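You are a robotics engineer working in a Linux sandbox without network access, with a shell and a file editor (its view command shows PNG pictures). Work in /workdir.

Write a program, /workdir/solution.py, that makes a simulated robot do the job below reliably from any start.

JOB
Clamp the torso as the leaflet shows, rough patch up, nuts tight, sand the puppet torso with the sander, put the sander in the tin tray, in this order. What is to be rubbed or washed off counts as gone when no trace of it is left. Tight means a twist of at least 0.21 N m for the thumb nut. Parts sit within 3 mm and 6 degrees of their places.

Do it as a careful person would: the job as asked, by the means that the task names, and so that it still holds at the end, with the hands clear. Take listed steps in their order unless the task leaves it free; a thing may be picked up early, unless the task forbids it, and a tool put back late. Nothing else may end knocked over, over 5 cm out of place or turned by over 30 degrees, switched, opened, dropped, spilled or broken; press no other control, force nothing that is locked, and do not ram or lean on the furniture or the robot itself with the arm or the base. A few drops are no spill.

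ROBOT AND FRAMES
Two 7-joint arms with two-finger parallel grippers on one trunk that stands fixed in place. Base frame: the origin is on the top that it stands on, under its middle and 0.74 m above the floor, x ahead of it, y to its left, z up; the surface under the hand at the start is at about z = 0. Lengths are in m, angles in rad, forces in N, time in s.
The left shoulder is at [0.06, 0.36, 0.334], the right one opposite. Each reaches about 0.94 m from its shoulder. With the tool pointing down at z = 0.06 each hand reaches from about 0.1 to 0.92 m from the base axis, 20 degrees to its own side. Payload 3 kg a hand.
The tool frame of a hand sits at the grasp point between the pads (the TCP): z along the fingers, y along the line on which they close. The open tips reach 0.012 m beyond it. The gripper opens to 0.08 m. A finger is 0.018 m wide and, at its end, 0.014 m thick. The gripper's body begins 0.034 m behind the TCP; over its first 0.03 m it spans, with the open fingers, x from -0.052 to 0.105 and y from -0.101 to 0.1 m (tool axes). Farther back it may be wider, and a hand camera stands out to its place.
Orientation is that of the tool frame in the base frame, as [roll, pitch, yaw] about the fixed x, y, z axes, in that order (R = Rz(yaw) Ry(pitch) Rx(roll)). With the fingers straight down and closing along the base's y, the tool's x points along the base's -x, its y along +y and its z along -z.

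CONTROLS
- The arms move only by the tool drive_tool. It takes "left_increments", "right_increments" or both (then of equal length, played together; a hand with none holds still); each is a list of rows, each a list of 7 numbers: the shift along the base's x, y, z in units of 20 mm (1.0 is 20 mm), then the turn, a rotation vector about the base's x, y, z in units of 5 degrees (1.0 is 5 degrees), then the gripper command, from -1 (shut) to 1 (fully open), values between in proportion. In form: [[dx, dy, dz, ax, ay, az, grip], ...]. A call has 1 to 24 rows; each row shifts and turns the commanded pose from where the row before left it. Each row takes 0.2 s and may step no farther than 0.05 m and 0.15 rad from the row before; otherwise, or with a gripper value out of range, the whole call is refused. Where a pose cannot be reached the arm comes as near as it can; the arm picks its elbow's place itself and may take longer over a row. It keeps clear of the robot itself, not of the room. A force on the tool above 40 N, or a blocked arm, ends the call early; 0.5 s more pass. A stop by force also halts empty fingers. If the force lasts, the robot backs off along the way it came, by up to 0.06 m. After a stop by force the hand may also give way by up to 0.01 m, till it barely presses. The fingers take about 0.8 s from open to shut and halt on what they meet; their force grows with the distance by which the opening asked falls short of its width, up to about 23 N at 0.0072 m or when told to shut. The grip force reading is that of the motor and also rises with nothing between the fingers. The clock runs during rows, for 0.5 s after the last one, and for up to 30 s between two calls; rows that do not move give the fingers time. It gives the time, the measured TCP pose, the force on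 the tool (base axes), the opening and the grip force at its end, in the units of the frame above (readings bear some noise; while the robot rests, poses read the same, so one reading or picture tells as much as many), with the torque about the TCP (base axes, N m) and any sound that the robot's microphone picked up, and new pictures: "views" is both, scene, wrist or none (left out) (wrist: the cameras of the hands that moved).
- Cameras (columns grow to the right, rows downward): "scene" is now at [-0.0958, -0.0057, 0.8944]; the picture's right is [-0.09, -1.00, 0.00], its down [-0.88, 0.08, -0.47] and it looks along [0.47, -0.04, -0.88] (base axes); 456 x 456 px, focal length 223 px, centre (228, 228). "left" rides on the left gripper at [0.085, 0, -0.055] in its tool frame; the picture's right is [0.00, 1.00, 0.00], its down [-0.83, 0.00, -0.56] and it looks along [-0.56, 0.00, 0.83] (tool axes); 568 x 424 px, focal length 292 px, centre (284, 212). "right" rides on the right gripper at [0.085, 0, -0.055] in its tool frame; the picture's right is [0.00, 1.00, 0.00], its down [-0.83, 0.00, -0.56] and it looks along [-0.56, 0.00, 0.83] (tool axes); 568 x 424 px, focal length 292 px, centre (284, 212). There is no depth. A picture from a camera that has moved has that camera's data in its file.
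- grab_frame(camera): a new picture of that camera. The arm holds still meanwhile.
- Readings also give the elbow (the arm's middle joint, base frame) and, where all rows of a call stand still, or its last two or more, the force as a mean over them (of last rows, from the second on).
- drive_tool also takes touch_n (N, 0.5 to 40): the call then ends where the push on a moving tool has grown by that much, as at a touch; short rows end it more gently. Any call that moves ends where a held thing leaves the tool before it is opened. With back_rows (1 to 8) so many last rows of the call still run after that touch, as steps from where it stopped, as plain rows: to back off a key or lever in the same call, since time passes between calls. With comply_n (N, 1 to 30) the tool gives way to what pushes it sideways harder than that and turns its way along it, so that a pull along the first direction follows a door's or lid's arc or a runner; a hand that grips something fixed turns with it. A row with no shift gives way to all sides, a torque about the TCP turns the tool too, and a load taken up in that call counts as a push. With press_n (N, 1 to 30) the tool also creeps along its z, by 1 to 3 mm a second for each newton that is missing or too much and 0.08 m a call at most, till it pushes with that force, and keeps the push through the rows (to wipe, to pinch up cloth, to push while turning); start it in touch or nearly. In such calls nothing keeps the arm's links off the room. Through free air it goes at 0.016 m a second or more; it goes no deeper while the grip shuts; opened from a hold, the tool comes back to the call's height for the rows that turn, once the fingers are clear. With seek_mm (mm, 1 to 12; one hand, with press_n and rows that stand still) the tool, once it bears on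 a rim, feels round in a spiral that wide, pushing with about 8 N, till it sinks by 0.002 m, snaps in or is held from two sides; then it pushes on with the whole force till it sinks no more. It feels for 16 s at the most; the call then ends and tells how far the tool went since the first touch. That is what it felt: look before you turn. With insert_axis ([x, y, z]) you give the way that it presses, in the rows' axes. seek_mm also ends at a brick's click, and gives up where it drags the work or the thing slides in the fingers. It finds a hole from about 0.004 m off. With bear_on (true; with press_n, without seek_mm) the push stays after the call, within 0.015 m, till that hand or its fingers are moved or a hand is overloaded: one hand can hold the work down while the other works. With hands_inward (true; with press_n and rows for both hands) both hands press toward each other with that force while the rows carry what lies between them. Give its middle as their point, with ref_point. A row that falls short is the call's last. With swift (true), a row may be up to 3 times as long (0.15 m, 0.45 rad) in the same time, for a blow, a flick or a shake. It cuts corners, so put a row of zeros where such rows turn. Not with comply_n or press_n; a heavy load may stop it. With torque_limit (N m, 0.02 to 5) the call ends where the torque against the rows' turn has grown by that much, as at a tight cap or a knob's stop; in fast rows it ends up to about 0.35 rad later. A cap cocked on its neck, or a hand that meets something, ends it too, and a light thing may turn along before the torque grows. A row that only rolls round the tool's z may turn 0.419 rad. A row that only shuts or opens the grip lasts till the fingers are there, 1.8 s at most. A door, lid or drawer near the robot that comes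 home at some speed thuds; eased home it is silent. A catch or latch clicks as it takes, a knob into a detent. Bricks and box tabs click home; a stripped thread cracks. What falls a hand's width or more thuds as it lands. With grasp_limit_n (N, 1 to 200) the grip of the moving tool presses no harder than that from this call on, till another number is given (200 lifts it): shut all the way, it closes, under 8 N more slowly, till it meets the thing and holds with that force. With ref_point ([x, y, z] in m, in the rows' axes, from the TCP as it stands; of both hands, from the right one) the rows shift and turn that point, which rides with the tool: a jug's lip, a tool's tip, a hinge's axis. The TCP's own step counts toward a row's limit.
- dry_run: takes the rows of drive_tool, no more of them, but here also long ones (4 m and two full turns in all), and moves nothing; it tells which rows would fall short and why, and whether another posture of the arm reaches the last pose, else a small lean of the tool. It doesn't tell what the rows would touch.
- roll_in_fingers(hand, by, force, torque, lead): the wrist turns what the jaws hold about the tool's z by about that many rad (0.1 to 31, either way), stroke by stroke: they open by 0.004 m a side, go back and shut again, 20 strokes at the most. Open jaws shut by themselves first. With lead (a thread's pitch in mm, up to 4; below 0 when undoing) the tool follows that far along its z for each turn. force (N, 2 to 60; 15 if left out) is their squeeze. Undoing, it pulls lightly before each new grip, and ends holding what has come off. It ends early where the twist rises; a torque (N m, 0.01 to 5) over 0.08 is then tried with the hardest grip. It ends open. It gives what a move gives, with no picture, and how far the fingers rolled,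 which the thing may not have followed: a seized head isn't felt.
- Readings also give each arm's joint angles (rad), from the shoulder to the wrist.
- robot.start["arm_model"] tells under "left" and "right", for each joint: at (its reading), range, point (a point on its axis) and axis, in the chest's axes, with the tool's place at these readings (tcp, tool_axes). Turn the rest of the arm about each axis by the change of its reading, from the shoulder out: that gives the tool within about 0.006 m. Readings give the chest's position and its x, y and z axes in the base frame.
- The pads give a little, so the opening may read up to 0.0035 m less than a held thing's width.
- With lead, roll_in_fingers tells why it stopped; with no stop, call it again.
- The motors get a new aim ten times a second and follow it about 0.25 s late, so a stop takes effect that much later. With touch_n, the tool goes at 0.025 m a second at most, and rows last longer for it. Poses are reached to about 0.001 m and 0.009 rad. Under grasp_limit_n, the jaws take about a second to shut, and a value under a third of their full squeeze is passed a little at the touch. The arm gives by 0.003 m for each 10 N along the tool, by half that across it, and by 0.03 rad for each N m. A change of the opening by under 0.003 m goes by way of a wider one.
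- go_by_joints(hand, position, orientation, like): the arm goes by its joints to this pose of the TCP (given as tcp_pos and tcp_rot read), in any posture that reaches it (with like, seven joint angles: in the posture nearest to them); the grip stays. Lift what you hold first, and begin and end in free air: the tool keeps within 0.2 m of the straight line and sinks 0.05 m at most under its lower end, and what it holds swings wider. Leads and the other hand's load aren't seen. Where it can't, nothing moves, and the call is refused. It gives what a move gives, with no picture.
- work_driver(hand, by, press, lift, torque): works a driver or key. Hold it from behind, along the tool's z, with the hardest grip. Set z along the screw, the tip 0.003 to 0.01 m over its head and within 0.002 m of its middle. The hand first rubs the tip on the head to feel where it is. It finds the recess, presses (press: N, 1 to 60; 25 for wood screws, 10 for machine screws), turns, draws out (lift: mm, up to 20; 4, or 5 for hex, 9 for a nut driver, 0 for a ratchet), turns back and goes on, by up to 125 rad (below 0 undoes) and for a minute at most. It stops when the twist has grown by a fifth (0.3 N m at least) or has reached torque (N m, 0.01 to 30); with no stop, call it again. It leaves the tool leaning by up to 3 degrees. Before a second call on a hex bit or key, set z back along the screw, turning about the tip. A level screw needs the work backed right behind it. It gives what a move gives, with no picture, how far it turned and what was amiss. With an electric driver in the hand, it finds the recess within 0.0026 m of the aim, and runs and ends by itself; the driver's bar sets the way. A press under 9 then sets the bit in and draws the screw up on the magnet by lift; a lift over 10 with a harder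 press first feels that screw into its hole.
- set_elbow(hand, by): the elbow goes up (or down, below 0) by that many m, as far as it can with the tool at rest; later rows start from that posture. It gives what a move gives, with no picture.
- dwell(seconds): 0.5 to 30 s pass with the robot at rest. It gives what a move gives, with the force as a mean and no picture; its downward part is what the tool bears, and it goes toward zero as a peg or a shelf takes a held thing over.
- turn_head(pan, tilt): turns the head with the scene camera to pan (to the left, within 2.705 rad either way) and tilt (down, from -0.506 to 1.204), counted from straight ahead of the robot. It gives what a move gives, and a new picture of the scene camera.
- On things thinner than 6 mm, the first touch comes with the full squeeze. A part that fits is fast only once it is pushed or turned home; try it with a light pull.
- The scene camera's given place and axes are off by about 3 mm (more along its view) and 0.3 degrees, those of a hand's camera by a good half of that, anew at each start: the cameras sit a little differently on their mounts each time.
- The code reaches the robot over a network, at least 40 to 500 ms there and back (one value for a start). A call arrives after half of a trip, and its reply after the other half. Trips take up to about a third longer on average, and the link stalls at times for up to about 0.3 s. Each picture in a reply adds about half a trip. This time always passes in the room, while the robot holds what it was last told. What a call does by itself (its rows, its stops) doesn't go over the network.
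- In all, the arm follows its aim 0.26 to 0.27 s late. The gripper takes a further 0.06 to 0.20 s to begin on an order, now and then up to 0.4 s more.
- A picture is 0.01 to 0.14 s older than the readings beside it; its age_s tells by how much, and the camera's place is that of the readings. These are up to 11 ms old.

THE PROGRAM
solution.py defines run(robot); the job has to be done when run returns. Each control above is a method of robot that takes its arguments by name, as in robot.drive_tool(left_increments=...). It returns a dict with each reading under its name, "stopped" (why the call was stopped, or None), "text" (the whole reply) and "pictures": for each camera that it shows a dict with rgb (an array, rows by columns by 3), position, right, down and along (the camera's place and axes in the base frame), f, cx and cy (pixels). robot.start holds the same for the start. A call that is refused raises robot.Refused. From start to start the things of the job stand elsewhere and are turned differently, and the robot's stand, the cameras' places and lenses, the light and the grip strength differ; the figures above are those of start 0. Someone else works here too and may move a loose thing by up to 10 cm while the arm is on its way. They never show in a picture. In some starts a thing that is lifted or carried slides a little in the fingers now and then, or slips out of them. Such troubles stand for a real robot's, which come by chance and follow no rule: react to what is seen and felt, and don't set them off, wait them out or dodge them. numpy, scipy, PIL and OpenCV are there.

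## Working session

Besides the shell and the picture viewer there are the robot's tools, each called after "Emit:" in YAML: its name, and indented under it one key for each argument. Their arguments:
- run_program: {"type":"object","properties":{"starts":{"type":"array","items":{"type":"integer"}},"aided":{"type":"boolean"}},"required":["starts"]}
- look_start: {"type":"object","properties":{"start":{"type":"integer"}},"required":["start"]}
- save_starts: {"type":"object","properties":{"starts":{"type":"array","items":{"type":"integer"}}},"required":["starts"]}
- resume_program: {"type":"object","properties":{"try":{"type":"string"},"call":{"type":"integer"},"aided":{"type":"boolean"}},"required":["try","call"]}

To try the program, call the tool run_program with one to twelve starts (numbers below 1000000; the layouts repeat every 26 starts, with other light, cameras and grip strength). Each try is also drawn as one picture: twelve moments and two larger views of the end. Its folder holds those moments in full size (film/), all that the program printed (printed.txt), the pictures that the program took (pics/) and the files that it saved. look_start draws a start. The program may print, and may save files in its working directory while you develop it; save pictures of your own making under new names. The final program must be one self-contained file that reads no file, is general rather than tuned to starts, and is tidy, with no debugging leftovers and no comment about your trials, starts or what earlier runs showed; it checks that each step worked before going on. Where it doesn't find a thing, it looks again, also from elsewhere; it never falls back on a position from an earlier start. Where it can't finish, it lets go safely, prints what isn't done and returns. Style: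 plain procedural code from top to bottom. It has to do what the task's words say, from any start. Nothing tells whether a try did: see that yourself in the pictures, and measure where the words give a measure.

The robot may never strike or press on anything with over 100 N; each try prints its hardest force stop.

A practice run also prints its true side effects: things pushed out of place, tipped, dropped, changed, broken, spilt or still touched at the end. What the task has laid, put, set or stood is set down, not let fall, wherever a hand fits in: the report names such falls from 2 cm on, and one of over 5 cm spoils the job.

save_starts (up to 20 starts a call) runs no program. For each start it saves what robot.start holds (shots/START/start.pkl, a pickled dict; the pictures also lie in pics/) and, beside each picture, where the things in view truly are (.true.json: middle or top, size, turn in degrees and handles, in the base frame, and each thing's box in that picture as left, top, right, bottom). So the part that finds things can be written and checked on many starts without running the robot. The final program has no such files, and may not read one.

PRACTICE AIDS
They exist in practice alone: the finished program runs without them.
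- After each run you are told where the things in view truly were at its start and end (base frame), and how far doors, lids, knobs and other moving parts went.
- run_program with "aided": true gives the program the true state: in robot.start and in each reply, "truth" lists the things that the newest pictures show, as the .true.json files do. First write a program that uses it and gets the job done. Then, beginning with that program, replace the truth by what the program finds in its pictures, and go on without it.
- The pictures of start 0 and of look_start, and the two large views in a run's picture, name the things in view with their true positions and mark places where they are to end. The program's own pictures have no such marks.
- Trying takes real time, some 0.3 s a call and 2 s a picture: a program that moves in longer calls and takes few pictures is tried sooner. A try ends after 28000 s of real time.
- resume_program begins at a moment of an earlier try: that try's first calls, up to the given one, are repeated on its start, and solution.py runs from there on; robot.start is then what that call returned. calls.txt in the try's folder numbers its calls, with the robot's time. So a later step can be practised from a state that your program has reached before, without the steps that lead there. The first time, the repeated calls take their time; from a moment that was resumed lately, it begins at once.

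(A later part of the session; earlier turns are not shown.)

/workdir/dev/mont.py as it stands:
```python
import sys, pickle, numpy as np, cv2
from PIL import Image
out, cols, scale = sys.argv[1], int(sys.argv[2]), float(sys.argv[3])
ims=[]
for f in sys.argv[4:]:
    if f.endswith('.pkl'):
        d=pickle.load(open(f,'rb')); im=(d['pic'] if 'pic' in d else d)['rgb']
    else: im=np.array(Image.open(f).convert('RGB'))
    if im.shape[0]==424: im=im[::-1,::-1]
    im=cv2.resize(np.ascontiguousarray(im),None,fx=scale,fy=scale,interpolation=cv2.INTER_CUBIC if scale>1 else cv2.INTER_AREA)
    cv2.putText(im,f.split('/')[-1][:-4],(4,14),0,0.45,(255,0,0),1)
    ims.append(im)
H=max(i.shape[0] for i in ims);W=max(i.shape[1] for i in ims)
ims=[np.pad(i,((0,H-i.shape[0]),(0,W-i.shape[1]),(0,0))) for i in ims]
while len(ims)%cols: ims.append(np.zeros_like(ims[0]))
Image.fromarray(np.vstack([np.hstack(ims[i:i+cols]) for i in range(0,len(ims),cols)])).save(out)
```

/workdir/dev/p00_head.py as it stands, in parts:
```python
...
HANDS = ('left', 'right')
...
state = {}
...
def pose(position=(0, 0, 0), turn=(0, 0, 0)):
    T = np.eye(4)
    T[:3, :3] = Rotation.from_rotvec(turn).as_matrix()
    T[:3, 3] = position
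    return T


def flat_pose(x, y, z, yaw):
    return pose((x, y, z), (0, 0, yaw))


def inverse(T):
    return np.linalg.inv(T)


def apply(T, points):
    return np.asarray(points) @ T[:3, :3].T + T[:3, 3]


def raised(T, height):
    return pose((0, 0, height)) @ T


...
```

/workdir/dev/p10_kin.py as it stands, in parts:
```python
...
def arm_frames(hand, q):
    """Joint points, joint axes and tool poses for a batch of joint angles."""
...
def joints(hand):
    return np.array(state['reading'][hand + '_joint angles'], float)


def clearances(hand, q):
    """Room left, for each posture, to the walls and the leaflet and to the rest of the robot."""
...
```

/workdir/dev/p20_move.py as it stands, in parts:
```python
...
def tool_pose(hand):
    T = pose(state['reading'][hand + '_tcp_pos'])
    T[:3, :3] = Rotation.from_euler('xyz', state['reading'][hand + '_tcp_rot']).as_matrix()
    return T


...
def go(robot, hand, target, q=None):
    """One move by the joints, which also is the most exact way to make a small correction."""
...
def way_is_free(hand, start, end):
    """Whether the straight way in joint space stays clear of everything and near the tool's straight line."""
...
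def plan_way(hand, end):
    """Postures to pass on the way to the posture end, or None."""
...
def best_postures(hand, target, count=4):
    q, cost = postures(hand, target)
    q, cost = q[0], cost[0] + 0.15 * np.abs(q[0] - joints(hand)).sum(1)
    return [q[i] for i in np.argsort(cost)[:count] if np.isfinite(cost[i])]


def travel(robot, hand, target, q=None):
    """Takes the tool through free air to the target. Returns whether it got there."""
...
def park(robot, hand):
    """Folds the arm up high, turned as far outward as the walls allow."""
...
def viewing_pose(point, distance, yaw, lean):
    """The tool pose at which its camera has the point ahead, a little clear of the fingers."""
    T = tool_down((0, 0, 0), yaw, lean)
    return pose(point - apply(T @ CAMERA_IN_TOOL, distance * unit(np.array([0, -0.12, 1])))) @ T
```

View /workdir/v/a.png

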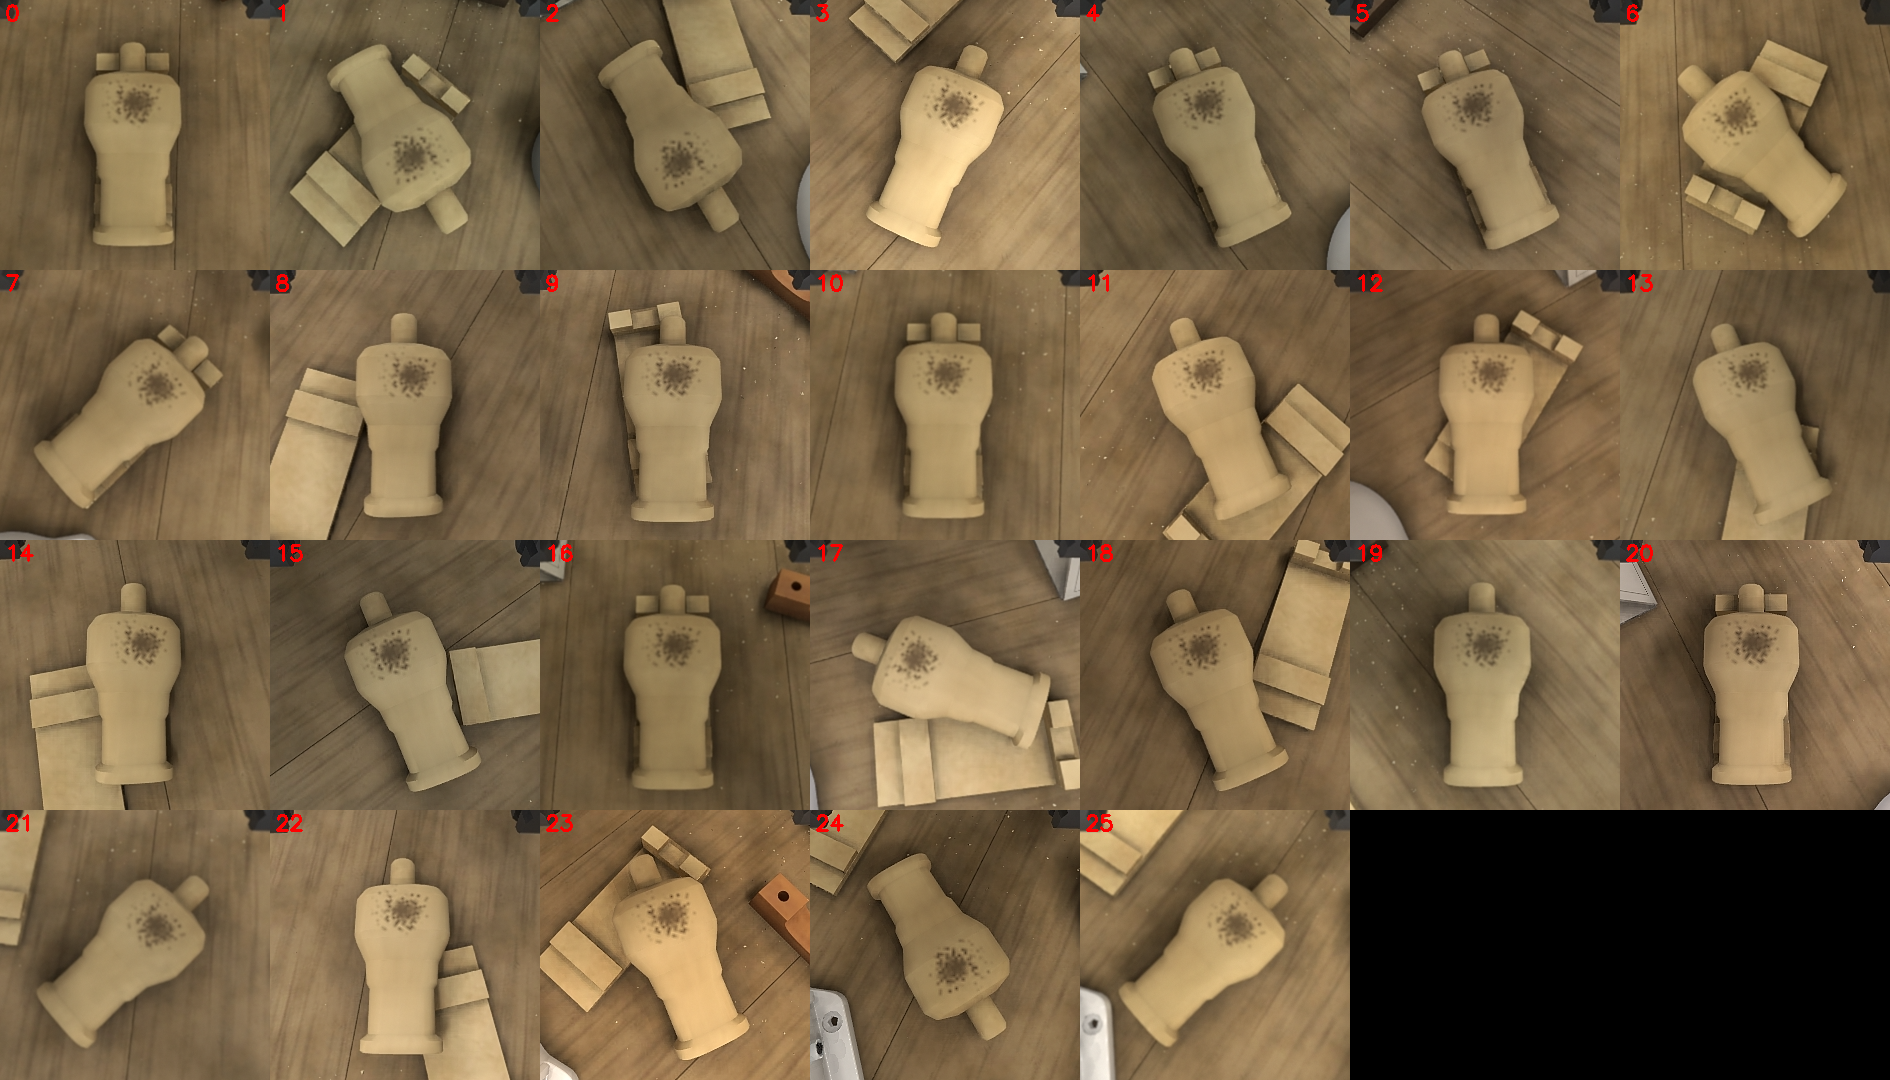

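```bash
cd /workdir; python3 - <<'E'
import pickle,glob,os,numpy as np
L=[]
for f in glob.glob('runs/009_start15/*.pkl'):
    d=pickle.load(open(f,'rb')); t=d['truth']; t=t['things'] if isinstance(t,dict) else t
    L.append((d['r']['time_s'],os.path.basename(f),[x['centre'] for x in t if x['name']=='leaflet'],d['r']['left_tcp_pos'],d['r']['right_tcp_pos']))
for l in sorted(L): print(l)
E
cat > dev/ex5.py <<'E'
import pickle, time
def snap(robot, cam, name):
    r = robot.grab_frame(camera=cam)
    pickle.dump({'pic': r['pictures'][cam], 'truth': r.get('truth'), 'r': {k: v for k, v in state['reading'].items() if k not in ('pictures','text')}, 'hand':cam}, open(f'{name}.pkl', 'wb'))
    return r
def things(r):
    t=r['truth']
    return t['things'] if isinstance(t,dict) else t
def run(robot):
    state.update(arm_model=robot.start['arm_model'],reading=robot.start,walls=[],leaflet=None,grip={'left':1,'right':1},load={h:np.zeros((0,3)) for h in HANDS})
    T=things(robot.start)
    L=[t for t in T if t['name']=='leaflet'][0]
    F=flat_pose(L['centre'][0],L['centre'][1],0,np.radians(L['yaw']))@pose((0,-0.0965,0))
    state['leaflet']=F
    state['walls']=[(apply(F,(0,0.195,0)),-F[:3,1]),(apply(F,(0.52,0,0)),-F[:3,0])]
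    for h in HANDS: park(robot,h)
    def orbit(hand,p,name,views):
        for k,(d,y,lean) in enumerate(views):
            t=viewing_pose(np.array(p),d,y,lean)
            if t[2,3]<0.06: t=raised(t,0.06-t[2,3])
            if np.linalg.norm(t[:2,3]-[0.35,-0.02])<0.17 and t[2,3]<0.125: t=raised(t,0.125-t[2,3])
            if travel(robot,hand,t): snap(robot,hand,f'{name}_{k}')
    c={t['name']:t.get('centre') for t in T}
    orbit('left',[0.35,-0.02,0.04],'jig',[(0.22,y,l) for y,l in [(0,0.4),(0,-0.1),(-0.8,0),(-1.6,0.4),(-1.6,-0.2),(-2.4,0.1),(0.8,0.1),(1.6,0.4),(1.6,-0.1),(2.4,0.3)]])
    orbit('left',c['waist cradle'],'cradle',[(0.17,y,l) for y,l in [(-1.2,0.4),(-1.2,-0.3),(-2,0),(0.3,0),(-0.4,0.2),(1.2,0.2)]])
    orbit('left',c['clamp bar'],'bar',[(0.17,y,l) for y,l in [(-0.84,0.4),(-0.84,-0.3),(-1.6,0),(-2.4,0),(0,0.2),(0.7,0.2)]])
    orbit('left',c['sander'],'sander',[(0.15,y,l) for y,l in [(-0.6,0.4),(-0.6,-0.3),(-1.4,0),(-2.2,-0.2),(0.2,0.2),(1,0.2)]])
    orbit('left',[0.195,0.037,0.009],'nut',[(0.12,y,l) for y,l in [(-0.6,0.5),(-0.6,-0.4),(-1.4,0),(-2.2,-0.2),(0.2,0.2),(1,0.2)]])
    orbit('left',c['puppet torso'],'torso',[(0.2,y,l) for y,l in [(-1.67,0.5),(-1.67,-0.2),(-0.1,0.5),(-0.1,-0.2),(-0.1,-0.5),(0.7,0),(1.47,0.2),(-0.9,0.1),(-2.5,0.1),(3.04,-0.2),(3.04,-0.5)]])
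    orbit('left',c['tin tray'],'tray',[(0.2,y,l) for y,l in [(-1.17,0.5),(-1.17,0),(-0.4,0.2),(-2,0.2)]])
E
cat dev/p00_head.py dev/p10_kin.py dev/p20_move.py dev/ex5.py > solution.py
```

```text
(6.5, 'scene.pkl', [], [0.3622, 0.5661, 0.7157], [0.425, -0.381, 0.716])
(11.5, 'over_left.pkl', [], [0.3183, -0.2038, 0.415], [0.4251, -0.381, 0.7158])
(23.7, 'jigA_left.pkl', [[0.625, -0.059, 0.133]], [0.3636, -0.0181, 0.2473], [0.4252, -0.3809, 0.7157])
(25.9, 'jigB_left.pkl', [[0.625, -0.059, 0.133]], [0.3551, -0.0219, 0.1907], [0.4253, -0.3807, 0.7158])
(29.1, 'torso1a.pkl', [[0.625, -0.059, 0.133]], [0.6121, 0.3564, 0.182], [0.4253, -0.3808, 0.7158])
(32.8, 'torso1b.pkl', [[0.625, -0.059, 0.133]], [0.5841, 0.3636, 0.1651], [0.4254, -0.3807, 0.7158])
(36.3, 'bar2.pkl', [[0.633, -0.101, 0.133]], [0.2154, -0.2659, 0.1526], [0.4252, -0.3809, 0.7158])
(39.4, 'nut4.pkl', [[0.633, -0.101, 0.133]], [0.2421, -0.0905, 0.1475], [0.4252, -0.381, 0.7158])
(42.3, 'tray9.pkl', [[0.633, -0.101, 0.133]], [0.3724, -0.2967, 0.1482], [0.4252, -0.381, 0.7158])
(49.9, 'jigA_right.pkl', [[0.633, -0.101, 0.133]], [0.3616, 0.5659, 0.7163], [0.3636, -0.018, 0.2476])
(52.1, 'jigB_right.pkl', [[0.633, -0.101, 0.133]], [0.3617, 0.5659, 0.7163], [0.3567, -0.0115, 0.19])
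(54.7, 'cradle0.pkl', [], [0.3617, 0.5659, 0.7163], [0.1856, 0.0785, 0.1561])
(56.6, 'nut3.pkl', [[0.633, -0.101, 0.133]], [0.3616, 0.5657, 0.7163], [0.2048, -0.0045, 0.1479])
(58.8, 'sander5.pkl', [[0.633, -0.101, 0.133]], [0.3618, 0.5655, 0.7163], [0.4645, -0.2166, 0.1547])
```

Emit:
run_program:
  starts: [0]
  aided: true

```text
start 0: the program ran to its end; ended at 143 s after 103 calls; force stops 1, the hardest at 40 N; side effects: none; picture: runs/010_start0/film.png
truly, at the start (base frame, m): waist cradle middle [0.262, 0.109, 0.017], turned -71.0 degrees; puppet torso middle [0.419, 0.271, 0.031], turned -96.0 degrees; clamp bar middle [0.151, -0.12, 0.013], turned 132.0 degrees; thumb nut middle [0.195, 0.037, 0.009], turned -43.0 degrees; thumb nut middle [0.197, -0.289, 0.009], turned 11.0 degrees; sander middle [0.24, -0.214, 0.016], turned 145.0 degrees; jig tray top [0.386, -0.406, 0.004], turned -67.0 degrees; leaflet middle [0.623, -0.128, 0.133], turned -98.0 degrees; tin tray middle [0.386, -0.406, 0.009], turned -67.0 degrees; torso rest middle [0.419, 0.272, 0.014], turned -96.0 degrees
truly, at the end (base frame, m): waist cradle middle [0.262, 0.109, 0.017], turned -71.0 degrees; puppet torso middle [0.419, 0.271, 0.031], turned -96.0 degrees; clamp bar middle [0.151, -0.12, 0.013], turned 132.0 degrees; thumb nut middle [0.195, 0.037, 0.009], turned -43.0 degrees; thumb nut middle [0.197, -0.289, 0.009], turned 11.0 degrees; sander middle [0.233, -0.195, 0.016], turned 134.0 degrees; jig tray top [0.386, -0.406, 0.004], turned -67.0 degrees; torso rest middle [0.419, 0.272, 0.014], turned -96.0 degrees; leaflet middle [0.623, -0.128, 0.133], turned -98.0 degrees
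DBG go stopped stopped (left hand): the force on the tool passed its limit at 40 N (the readings are from after the stop); the commanded pose is now the measured one
DBG refused it found no way there; nothing moved
```

```bash
cd /workdir; ls runs/010_start0/*.pkl | xargs -n1 basename | tr '\n' ' '; R=runs/010_start0; python3 dev/mont.py v/a.png 3 1.1 $R/{cradle_1,bar_1,sander_1,nut_0,nut_1,torso_4,torso_2,jig_4,tray_1}.pkl
```

```text
bar_0.pkl bar_1.pkl bar_2.pkl bar_3.pkl bar_4.pkl bar_5.pkl cradle_0.pkl cradle_1.pkl cradle_2.pkl cradle_3.pkl cradle_4.pkl cradle_5.pkl jig_0.pkl jig_1.pkl jig_2.pkl jig_3.pkl jig_4.pkl jig_5.pkl jig_6.pkl jig_7.pkl jig_8.pkl jig_9.pkl nut_0.pkl nut_1.pkl nut_2.pkl nut_3.pkl nut_4.pkl nut_5.pkl sander_0.pkl sander_1.pkl sander_2.pkl sander_3.pkl sander_4.pkl sander_5.pkl torso_0.pkl torso_1.pkl torso_10.pkl torso_2.pkl torso_3.pkl torso_4.pkl torso_5.pkl torso_6.pkl torso_7.pkl torso_8.pkl torso_9.pkl Traceback (most recent call last):
  File "/workdir/dev/mont.py", line 7, in <module>
    d=pickle.load(open(f,'rb')); im=(d['pic'] if 'pic' in d else d)['rgb']
                  ~~~~^^^^^^^^
FileNotFoundError: [Errno 2] No such file or directory: 'runs/010_start0/tray_1.pkl'
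```

View /workdir/v/a.png

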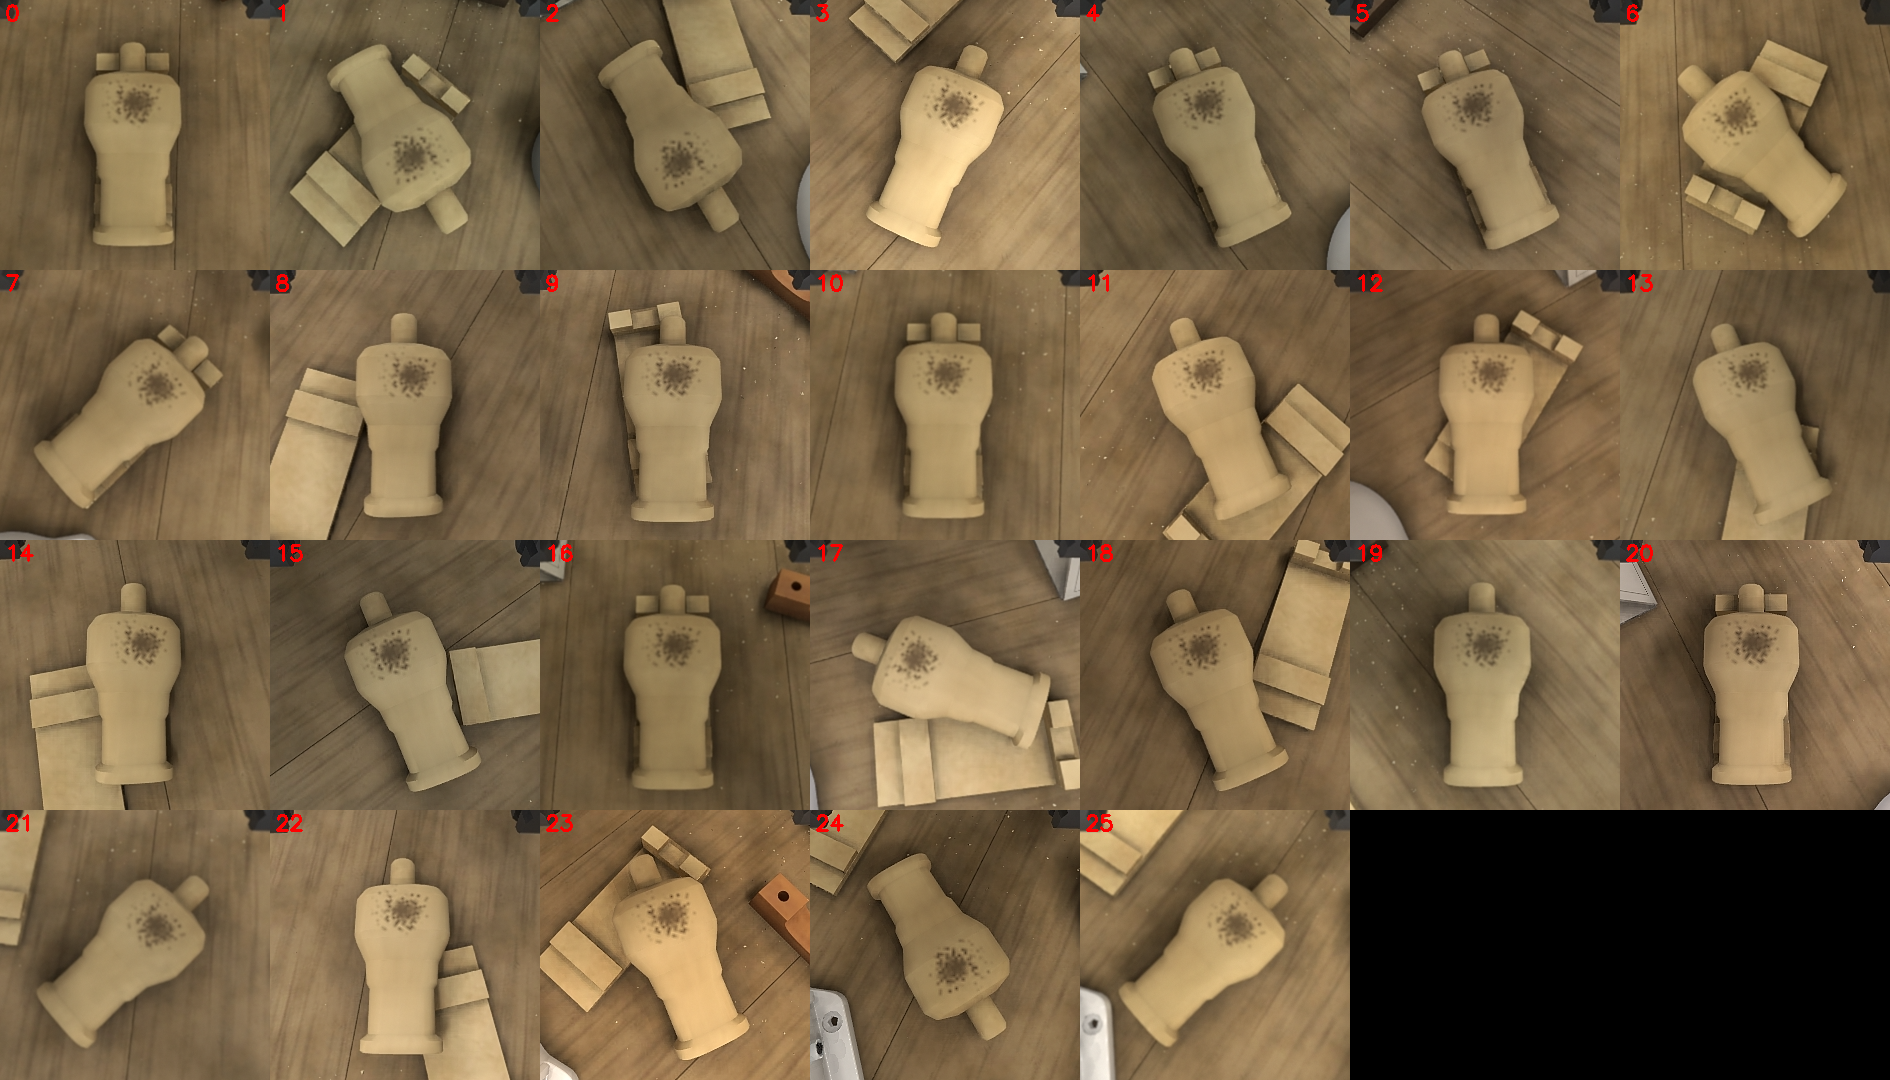

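```bash
cd /workdir; python3 - <<'E'
import pickle,glob,os,numpy as np
L=[]
for f in glob.glob('runs/010_start0/*.pkl'):
    d=pickle.load(open(f,'rb')); t=d['truth']; t=t['things'] if isinstance(t,dict) else t
    L.append((d['r']['time_s'],os.path.basename(f),[x['centre'] for x in t if x['name']=='sander'],d['r']['left_tcp_pos'],np.round(d['pic']['position'],3).tolist()))
for l in sorted(L)[19:31]: print(l)
E
grep -n -i stop runs/010_start0/calls.txt
R=runs/010_start0; python3 dev/mont.py v/a.png 3 1.1 $R/{cradle_1,bar_1,sander_1,nut_0,nut_1,torso_4,torso_2,jig_4,jig_1}.pkl
```

```text
(67.5, 'bar_3.pkl', [[0.24, -0.214, 0.016]], [0.1464, -0.125, 0.1088], [0.208, -0.067, 0.163])
(71.0, 'bar_4.pkl', [[0.24, -0.214, 0.016]], [0.1772, -0.1196, 0.1059], [0.104, -0.119, 0.177])
(72.6, 'bar_5.pkl', [[0.24, -0.214, 0.016]], [0.1707, -0.1029, 0.1058], [0.115, -0.15, 0.176])
(75.1, 'sander_0.pkl', [[0.24, -0.214, 0.016]], [0.2777, -0.2393, 0.082], [0.23, -0.207, 0.165])
(78.4, 'sander_1.pkl', [[0.251, -0.186, 0.016]], [0.2343, -0.2098, 0.0958], [0.153, -0.155, 0.123])
(81.6, 'sander_2.pkl', [[0.233, -0.195, 0.016]], [0.2425, -0.2299, 0.0949], [0.227, -0.146, 0.149])
(84.0, 'sander_3.pkl', [[0.233, -0.195, 0.016]], [0.2395, -0.2141, 0.0957], [0.295, -0.138, 0.133])
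(89.2, 'sander_4.pkl', [[0.233, -0.195, 0.016]], [0.2712, -0.2083, 0.09], [0.199, -0.222, 0.16])
(91.0, 'sander_5.pkl', [[0.233, -0.195, 0.016]], [0.2574, -0.1874, 0.0902], [0.218, -0.248, 0.161])
(94.0, 'nut_0.pkl', [[0.233, -0.195, 0.016]], [0.2374, 0.0083, 0.1251], [0.197, 0.036, 0.214])
(98.4, 'nut_1.pkl', [[0.233, -0.195, 0.016]], [0.2014, 0.0327, 0.1251], [0.118, 0.089, 0.142])
(102.2, 'nut_2.pkl', [[0.233, -0.195, 0.016]], [0.2004, 0.0072, 0.1249], [0.185, 0.092, 0.18])
```

View /workdir/v/a.png

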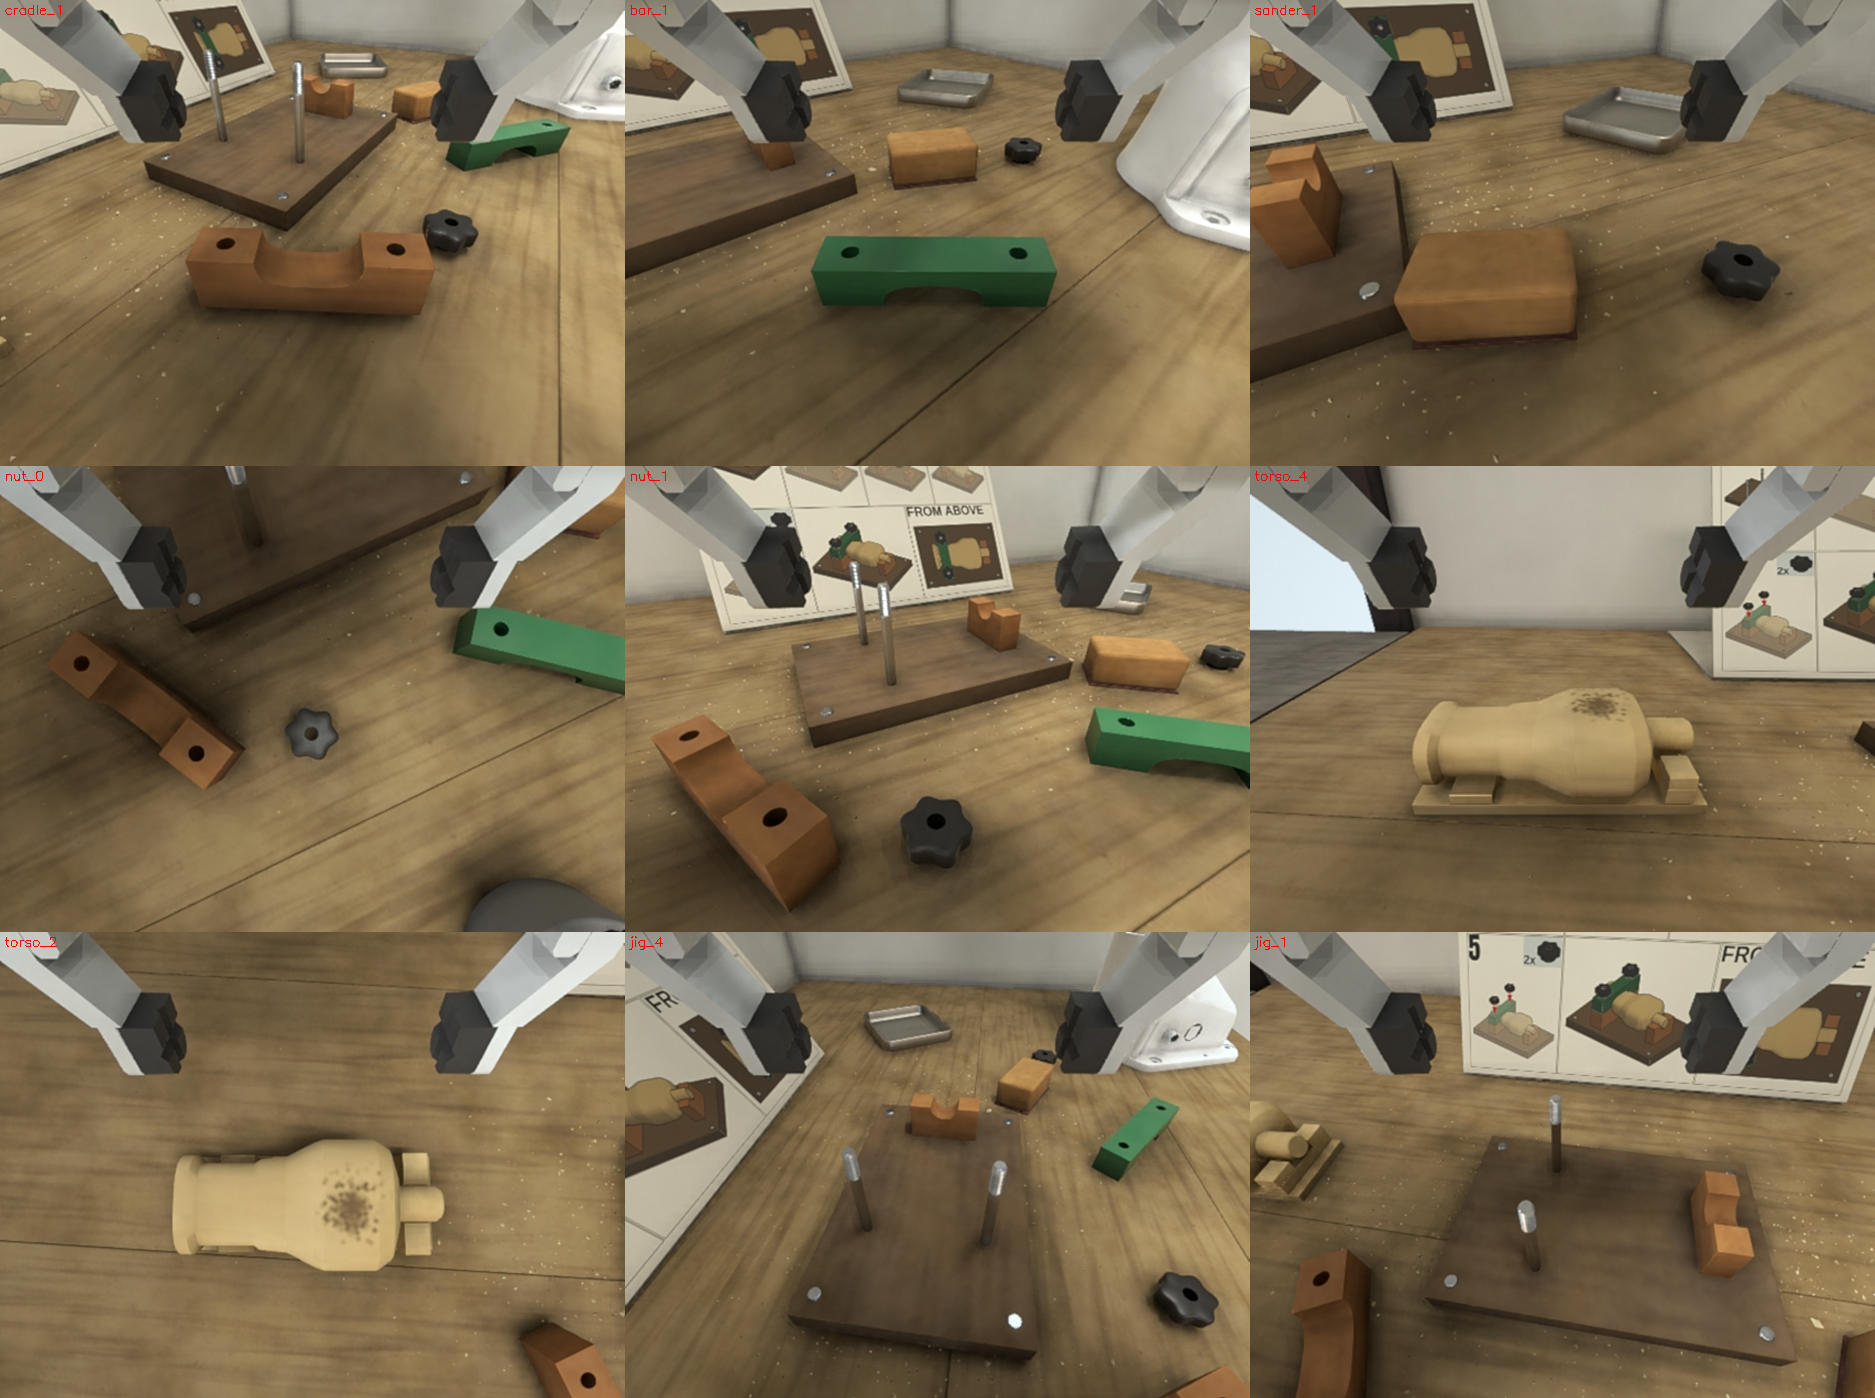

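```bash
cd /workdir; cat > dev/t2.py <<'E'
import pickle
np.set_printoptions(precision=3,suppress=True,linewidth=150)
def rep(s,fa,fb,L,yaw):
    d=pickle.load(open(f'shots/{s}/start.pkl','rb'))
    a=pickle.load(open(fa,'rb'))['r']; b=pickle.load(open(fb,'rb'))['r']
    F=flat_pose(L[0],L[1],0,np.radians(yaw))@pose((0,-0.0965,0))
    state.update(arm_model=d['arm_model'],reading=a,walls=[(apply(F,(0,0.195,0)),-F[:3,1]),(apply(F,(0.52,0,0)),-F[:3,0])],leaflet=F,load={h:np.zeros((0,3)) for h in HANDS})
    qa=np.array(a['left_joint angles']); qb=np.array(b['left_joint angles']); print(qa,qb,way_is_free('left',qa,qb))
    q=np.linspace(qa,qb,9); T=arm_frames('left',q)[2]
    for t,c in zip(T,clearances('left',q)[0]): print(t[:3,3],apply(inverse(F),t[:3,3]),t[:3,2],round(c,3))
rep(0,'runs/010_start0/sander_0.pkl','runs/010_start0/sander_1.pkl',(0.623,-0.128),-98)
rep(15,'runs/009_start15/torso1b.pkl','runs/009_start15/bar2.pkl',(0.625,-0.059),-99)
E
cat dev/p00_head.py dev/p10_kin.py dev/p20_move.py dev/t2.py > /tmp/t.py; python3 /tmp/t.py; awk '$2>72 && $2<82' runs/010_start0/calls.txt; awk '$2>32 && $2<37' runs/009_start15/calls.txt; ls runs/009_start15/film runs/010_start0/film
```

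```text
[ 0.922  0.812  0.307  1.522 -0.012  1.171  0.579] [ 1.662  0.49  -0.367  2.201 -0.136  0.262  0.881] False
[ 0.278 -0.24   0.082] [ 0.159 -0.23   0.082] [-0.318  0.22  -0.922] 0.189
[ 0.269 -0.238  0.069] [ 0.158 -0.239  0.069] [-0.222  0.209 -0.953] 0.197
[ 0.263 -0.235  0.062] [ 0.156 -0.245  0.062] [-0.129  0.185 -0.974] 0.204
[ 0.258 -0.232  0.059] [ 0.154 -0.25   0.059] [-0.041  0.149 -0.988] 0.213
[ 0.255 -0.228  0.06 ] [ 0.151 -0.254  0.06 ] [ 0.038  0.102 -0.994] 0.219
[ 0.251 -0.225  0.065] [ 0.148 -0.259  0.065] [ 0.108  0.045 -0.993] 0.226
[ 0.247 -0.221  0.073] [ 0.144 -0.263  0.073] [ 0.166 -0.02  -0.986] 0.235
[ 0.241 -0.216  0.084] [ 0.14  -0.269  0.084] [ 0.212 -0.09  -0.973] 0.246
[ 0.235 -0.21   0.097] [ 0.135 -0.277  0.097] [ 0.245 -0.165 -0.956] 0.258
[ 0.173  0.187 -0.178  2.313  0.051  0.642  1.147] [0.901 0.616 0.422 1.717 0.035 0.986 1.089] True
[0.584 0.364 0.165] [-0.411 -0.01   0.165] [ 0.003  0.002 -1.   ] 0.097
[0.593 0.273 0.161] [-0.323  0.013  0.161] [-0.021 -0.003 -1.   ] 0.049
[0.585 0.179 0.156] [-0.229  0.02   0.156] [-0.049 -0.008 -0.999] 0.023
[0.561 0.085 0.152] [-0.132  0.01   0.152] [-0.08  -0.011 -0.997] 0.032
[ 0.519 -0.004  0.148] [-0.037 -0.017  0.148] [-0.116 -0.011 -0.993] 0.058
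[ 0.461 -0.087  0.146] [ 0.053 -0.061  0.146] [-0.155 -0.007 -0.988] 0.099
[ 0.39  -0.16   0.146] [ 0.136 -0.12   0.146] [-0.198  0.003 -0.98 ] 0.154
[ 0.307 -0.22   0.148] [ 0.209 -0.193  0.148] [-0.244  0.02  -0.97 ] 0.203
[ 0.215 -0.266  0.153] [ 0.269 -0.276  0.153] [-0.292  0.045 -0.956] 0.141
49 72.6 s go_by_joints
50 72.7 s grab_frame
51 75.1 s go_by_joints
52 75.2 s grab_frame
53 77.0 s go_by_joints
54 78.4 s go_by_joints
55 78.5 s grab_frame
56 79.7 s go_by_joints
57 81.6 s go_by_joints
58 81.7 s grab_frame
17 32.8 s go_by_joints
18 32.9 s grab_frame
19 36.3 s go_by_joints
20 36.4 s grab_frame
runs/009_start15/film:
00_0s.png
01_7s.png
02_7s.png
03_14s.png
04_21s.png
05_26s.png
06_33s.png
07_39s.png
08_45s.png
09_50s.png
10_57s.png
11_59s.png

runs/010_start0/film:
00_0s.png
01_11s.png
02_25s.png
03_41s.png
04_54s.png
05_67s.png
06_78s.png
07_89s.png
08_102s.png
09_116s.png
10_132s.png
11_143s.png
```

```bash
cd /workdir; cat > dev/ex6.py <<'E'
def run(robot):
    print([k for k in robot.start.keys()])
    r=robot.dwell(seconds=0.5)
    state.update(arm_model=robot.start['arm_model'],reading=r,walls=[],leaflet=None,grip={'left':1,'right':1},load={h:np.zeros((0,3)) for h in HANDS})
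    F=flat_pose(0.623,-0.128,0,np.radians(-98))@pose((0,-0.0965,0))
    state['leaflet']=F
    state['walls']=[(apply(F,(0,0.195,0)),-F[:3,1]),(apply(F,(0.52,0,0)),-F[:3,0])]
    np.set_printoptions(precision=3,suppress=True,linewidth=150)
    t=viewing_pose(np.array([0.24, -0.214, 0.016]),0.15,-0.6,-0.3)
    print(t[:3,3], joints('left'))
    end=best_postures('left',t)[0]
    way=plan_way('left',end); print(way)
    for via in way[:-1]:
        go(robot,'left',arm_frames('left',via)[2][0],via); print(joints('left'),tool_pose('left')[:3,3])
    go(robot,'left',t,end); print(joints('left'),tool_pose('left')[:3,3], state['reading']['left_force'])
E
cat dev/p00_head.py dev/p10_kin.py dev/p20_move.py dev/ex6.py > solution.py
python3 - <<'E'
import pickle,numpy as np
p=pickle.load(open('/workdir/runs/004_start0/leaf0.pkl','rb'))['pic']
def ray(u,v):
    u=568-u/2;v=424-v/2
    return p['along']+p['right']*(u-p['cx'])/p['f']+p['down']*(v-p['cy'])/p['f']
for (u,v,z) in [(196,682,0.003),(931,682,0.003),(110,112,0.265),(1010,112,0.265)]:
    d=ray(u,v); P=p['position']+d*(z-p['position'][2])/d[2]; print(P)
# top corners from the known width
a,b=ray(110,112),ray(1010,112); s=0.42/np.linalg.norm(a-b); print(p['position']+s*a,p['position']+s*b)
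E
```

```text
[0.55701447 0.09454696 0.003     ]
[ 0.49853597 -0.32736873  0.003     ]
[0.71124664 0.07604104 0.265     ]
[ 0.65072799 -0.34827447  0.265     ]
[0.7035353  0.07201203 0.26675003] [ 0.64607941 -0.34403917  0.26628803]
```

Emit:
resume_program:
  try: "010_start0"
  call: 52

```text
start 0: the program ran to its end; ended at 78 s after 3 calls; force stops 0; side effects: none; picture: runs/011_start0/film.png
truly, at the start (base frame, m): waist cradle middle [0.262, 0.109, 0.017], turned -71.0 degrees; puppet torso middle [0.419, 0.271, 0.031], turned -96.0 degrees; clamp bar middle [0.151, -0.12, 0.013], turned 132.0 degrees; thumb nut middle [0.195, 0.037, 0.009], turned -43.0 degrees; thumb nut middle [0.197, -0.289, 0.009], turned 11.0 degrees; sander middle [0.24, -0.214, 0.016], turned 145.0 degrees; jig tray top [0.386, -0.406, 0.004], turned -67.0 degrees; leaflet middle [0.623, -0.128, 0.133], turned -98.0 degrees; tin tray middle [0.386, -0.406, 0.009], turned -67.0 degrees; torso rest middle [0.419, 0.272, 0.014], turned -96.0 degrees
truly, at the end (base frame, m): thumb nut middle [0.197, -0.289, 0.009], turned 11.0 degrees; sander middle [0.253, -0.188, 0.016], turned 153.0 degrees; jig tray top [0.386, -0.406, 0.004], turned -67.0 degrees; tin tray middle [0.386, -0.406, 0.009], turned -67.0 degrees; leaflet middle [0.623, -0.128, 0.133], turned -98.0 degrees
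['stopped', 'text', 'time_s', 'left_tcp_pos', 'left_tcp_rot', 'left_force', 'left_ft_torque', 'left_finger_gap', 'left_gripper_force', 'left_joint angles', 'left_elbow', 'right_tcp_pos', 'right_tcp_rot', 'right_force', 'right_ft_torque', 'right_finger_gap', 'right_gripper_force', 'right_joint angles', 'right_elbow', 'chest position', 'chest axes', 'head pan, tilt', 'taken', 'pictures', 'arm_model']
[ 0.234 -0.21   0.096] [ 0.913  0.817  0.319  1.517 -0.021  1.176  0.585]
[array([ 1.545,  0.683, -0.31 ,  2.009,  0.113,  0.616,  0.667]), array([ 1.747,  0.508, -0.437,  2.205, -0.009,  0.253,  0.79 ])]
[ 1.562  0.679 -0.312  1.99   0.141  0.607  0.656] [ 0.258 -0.186  0.025]
[ 1.749  0.508 -0.438  2.208  0.003  0.248  0.778] [ 0.234 -0.21   0.096] [-0.3, -0.3, -0.2]
```

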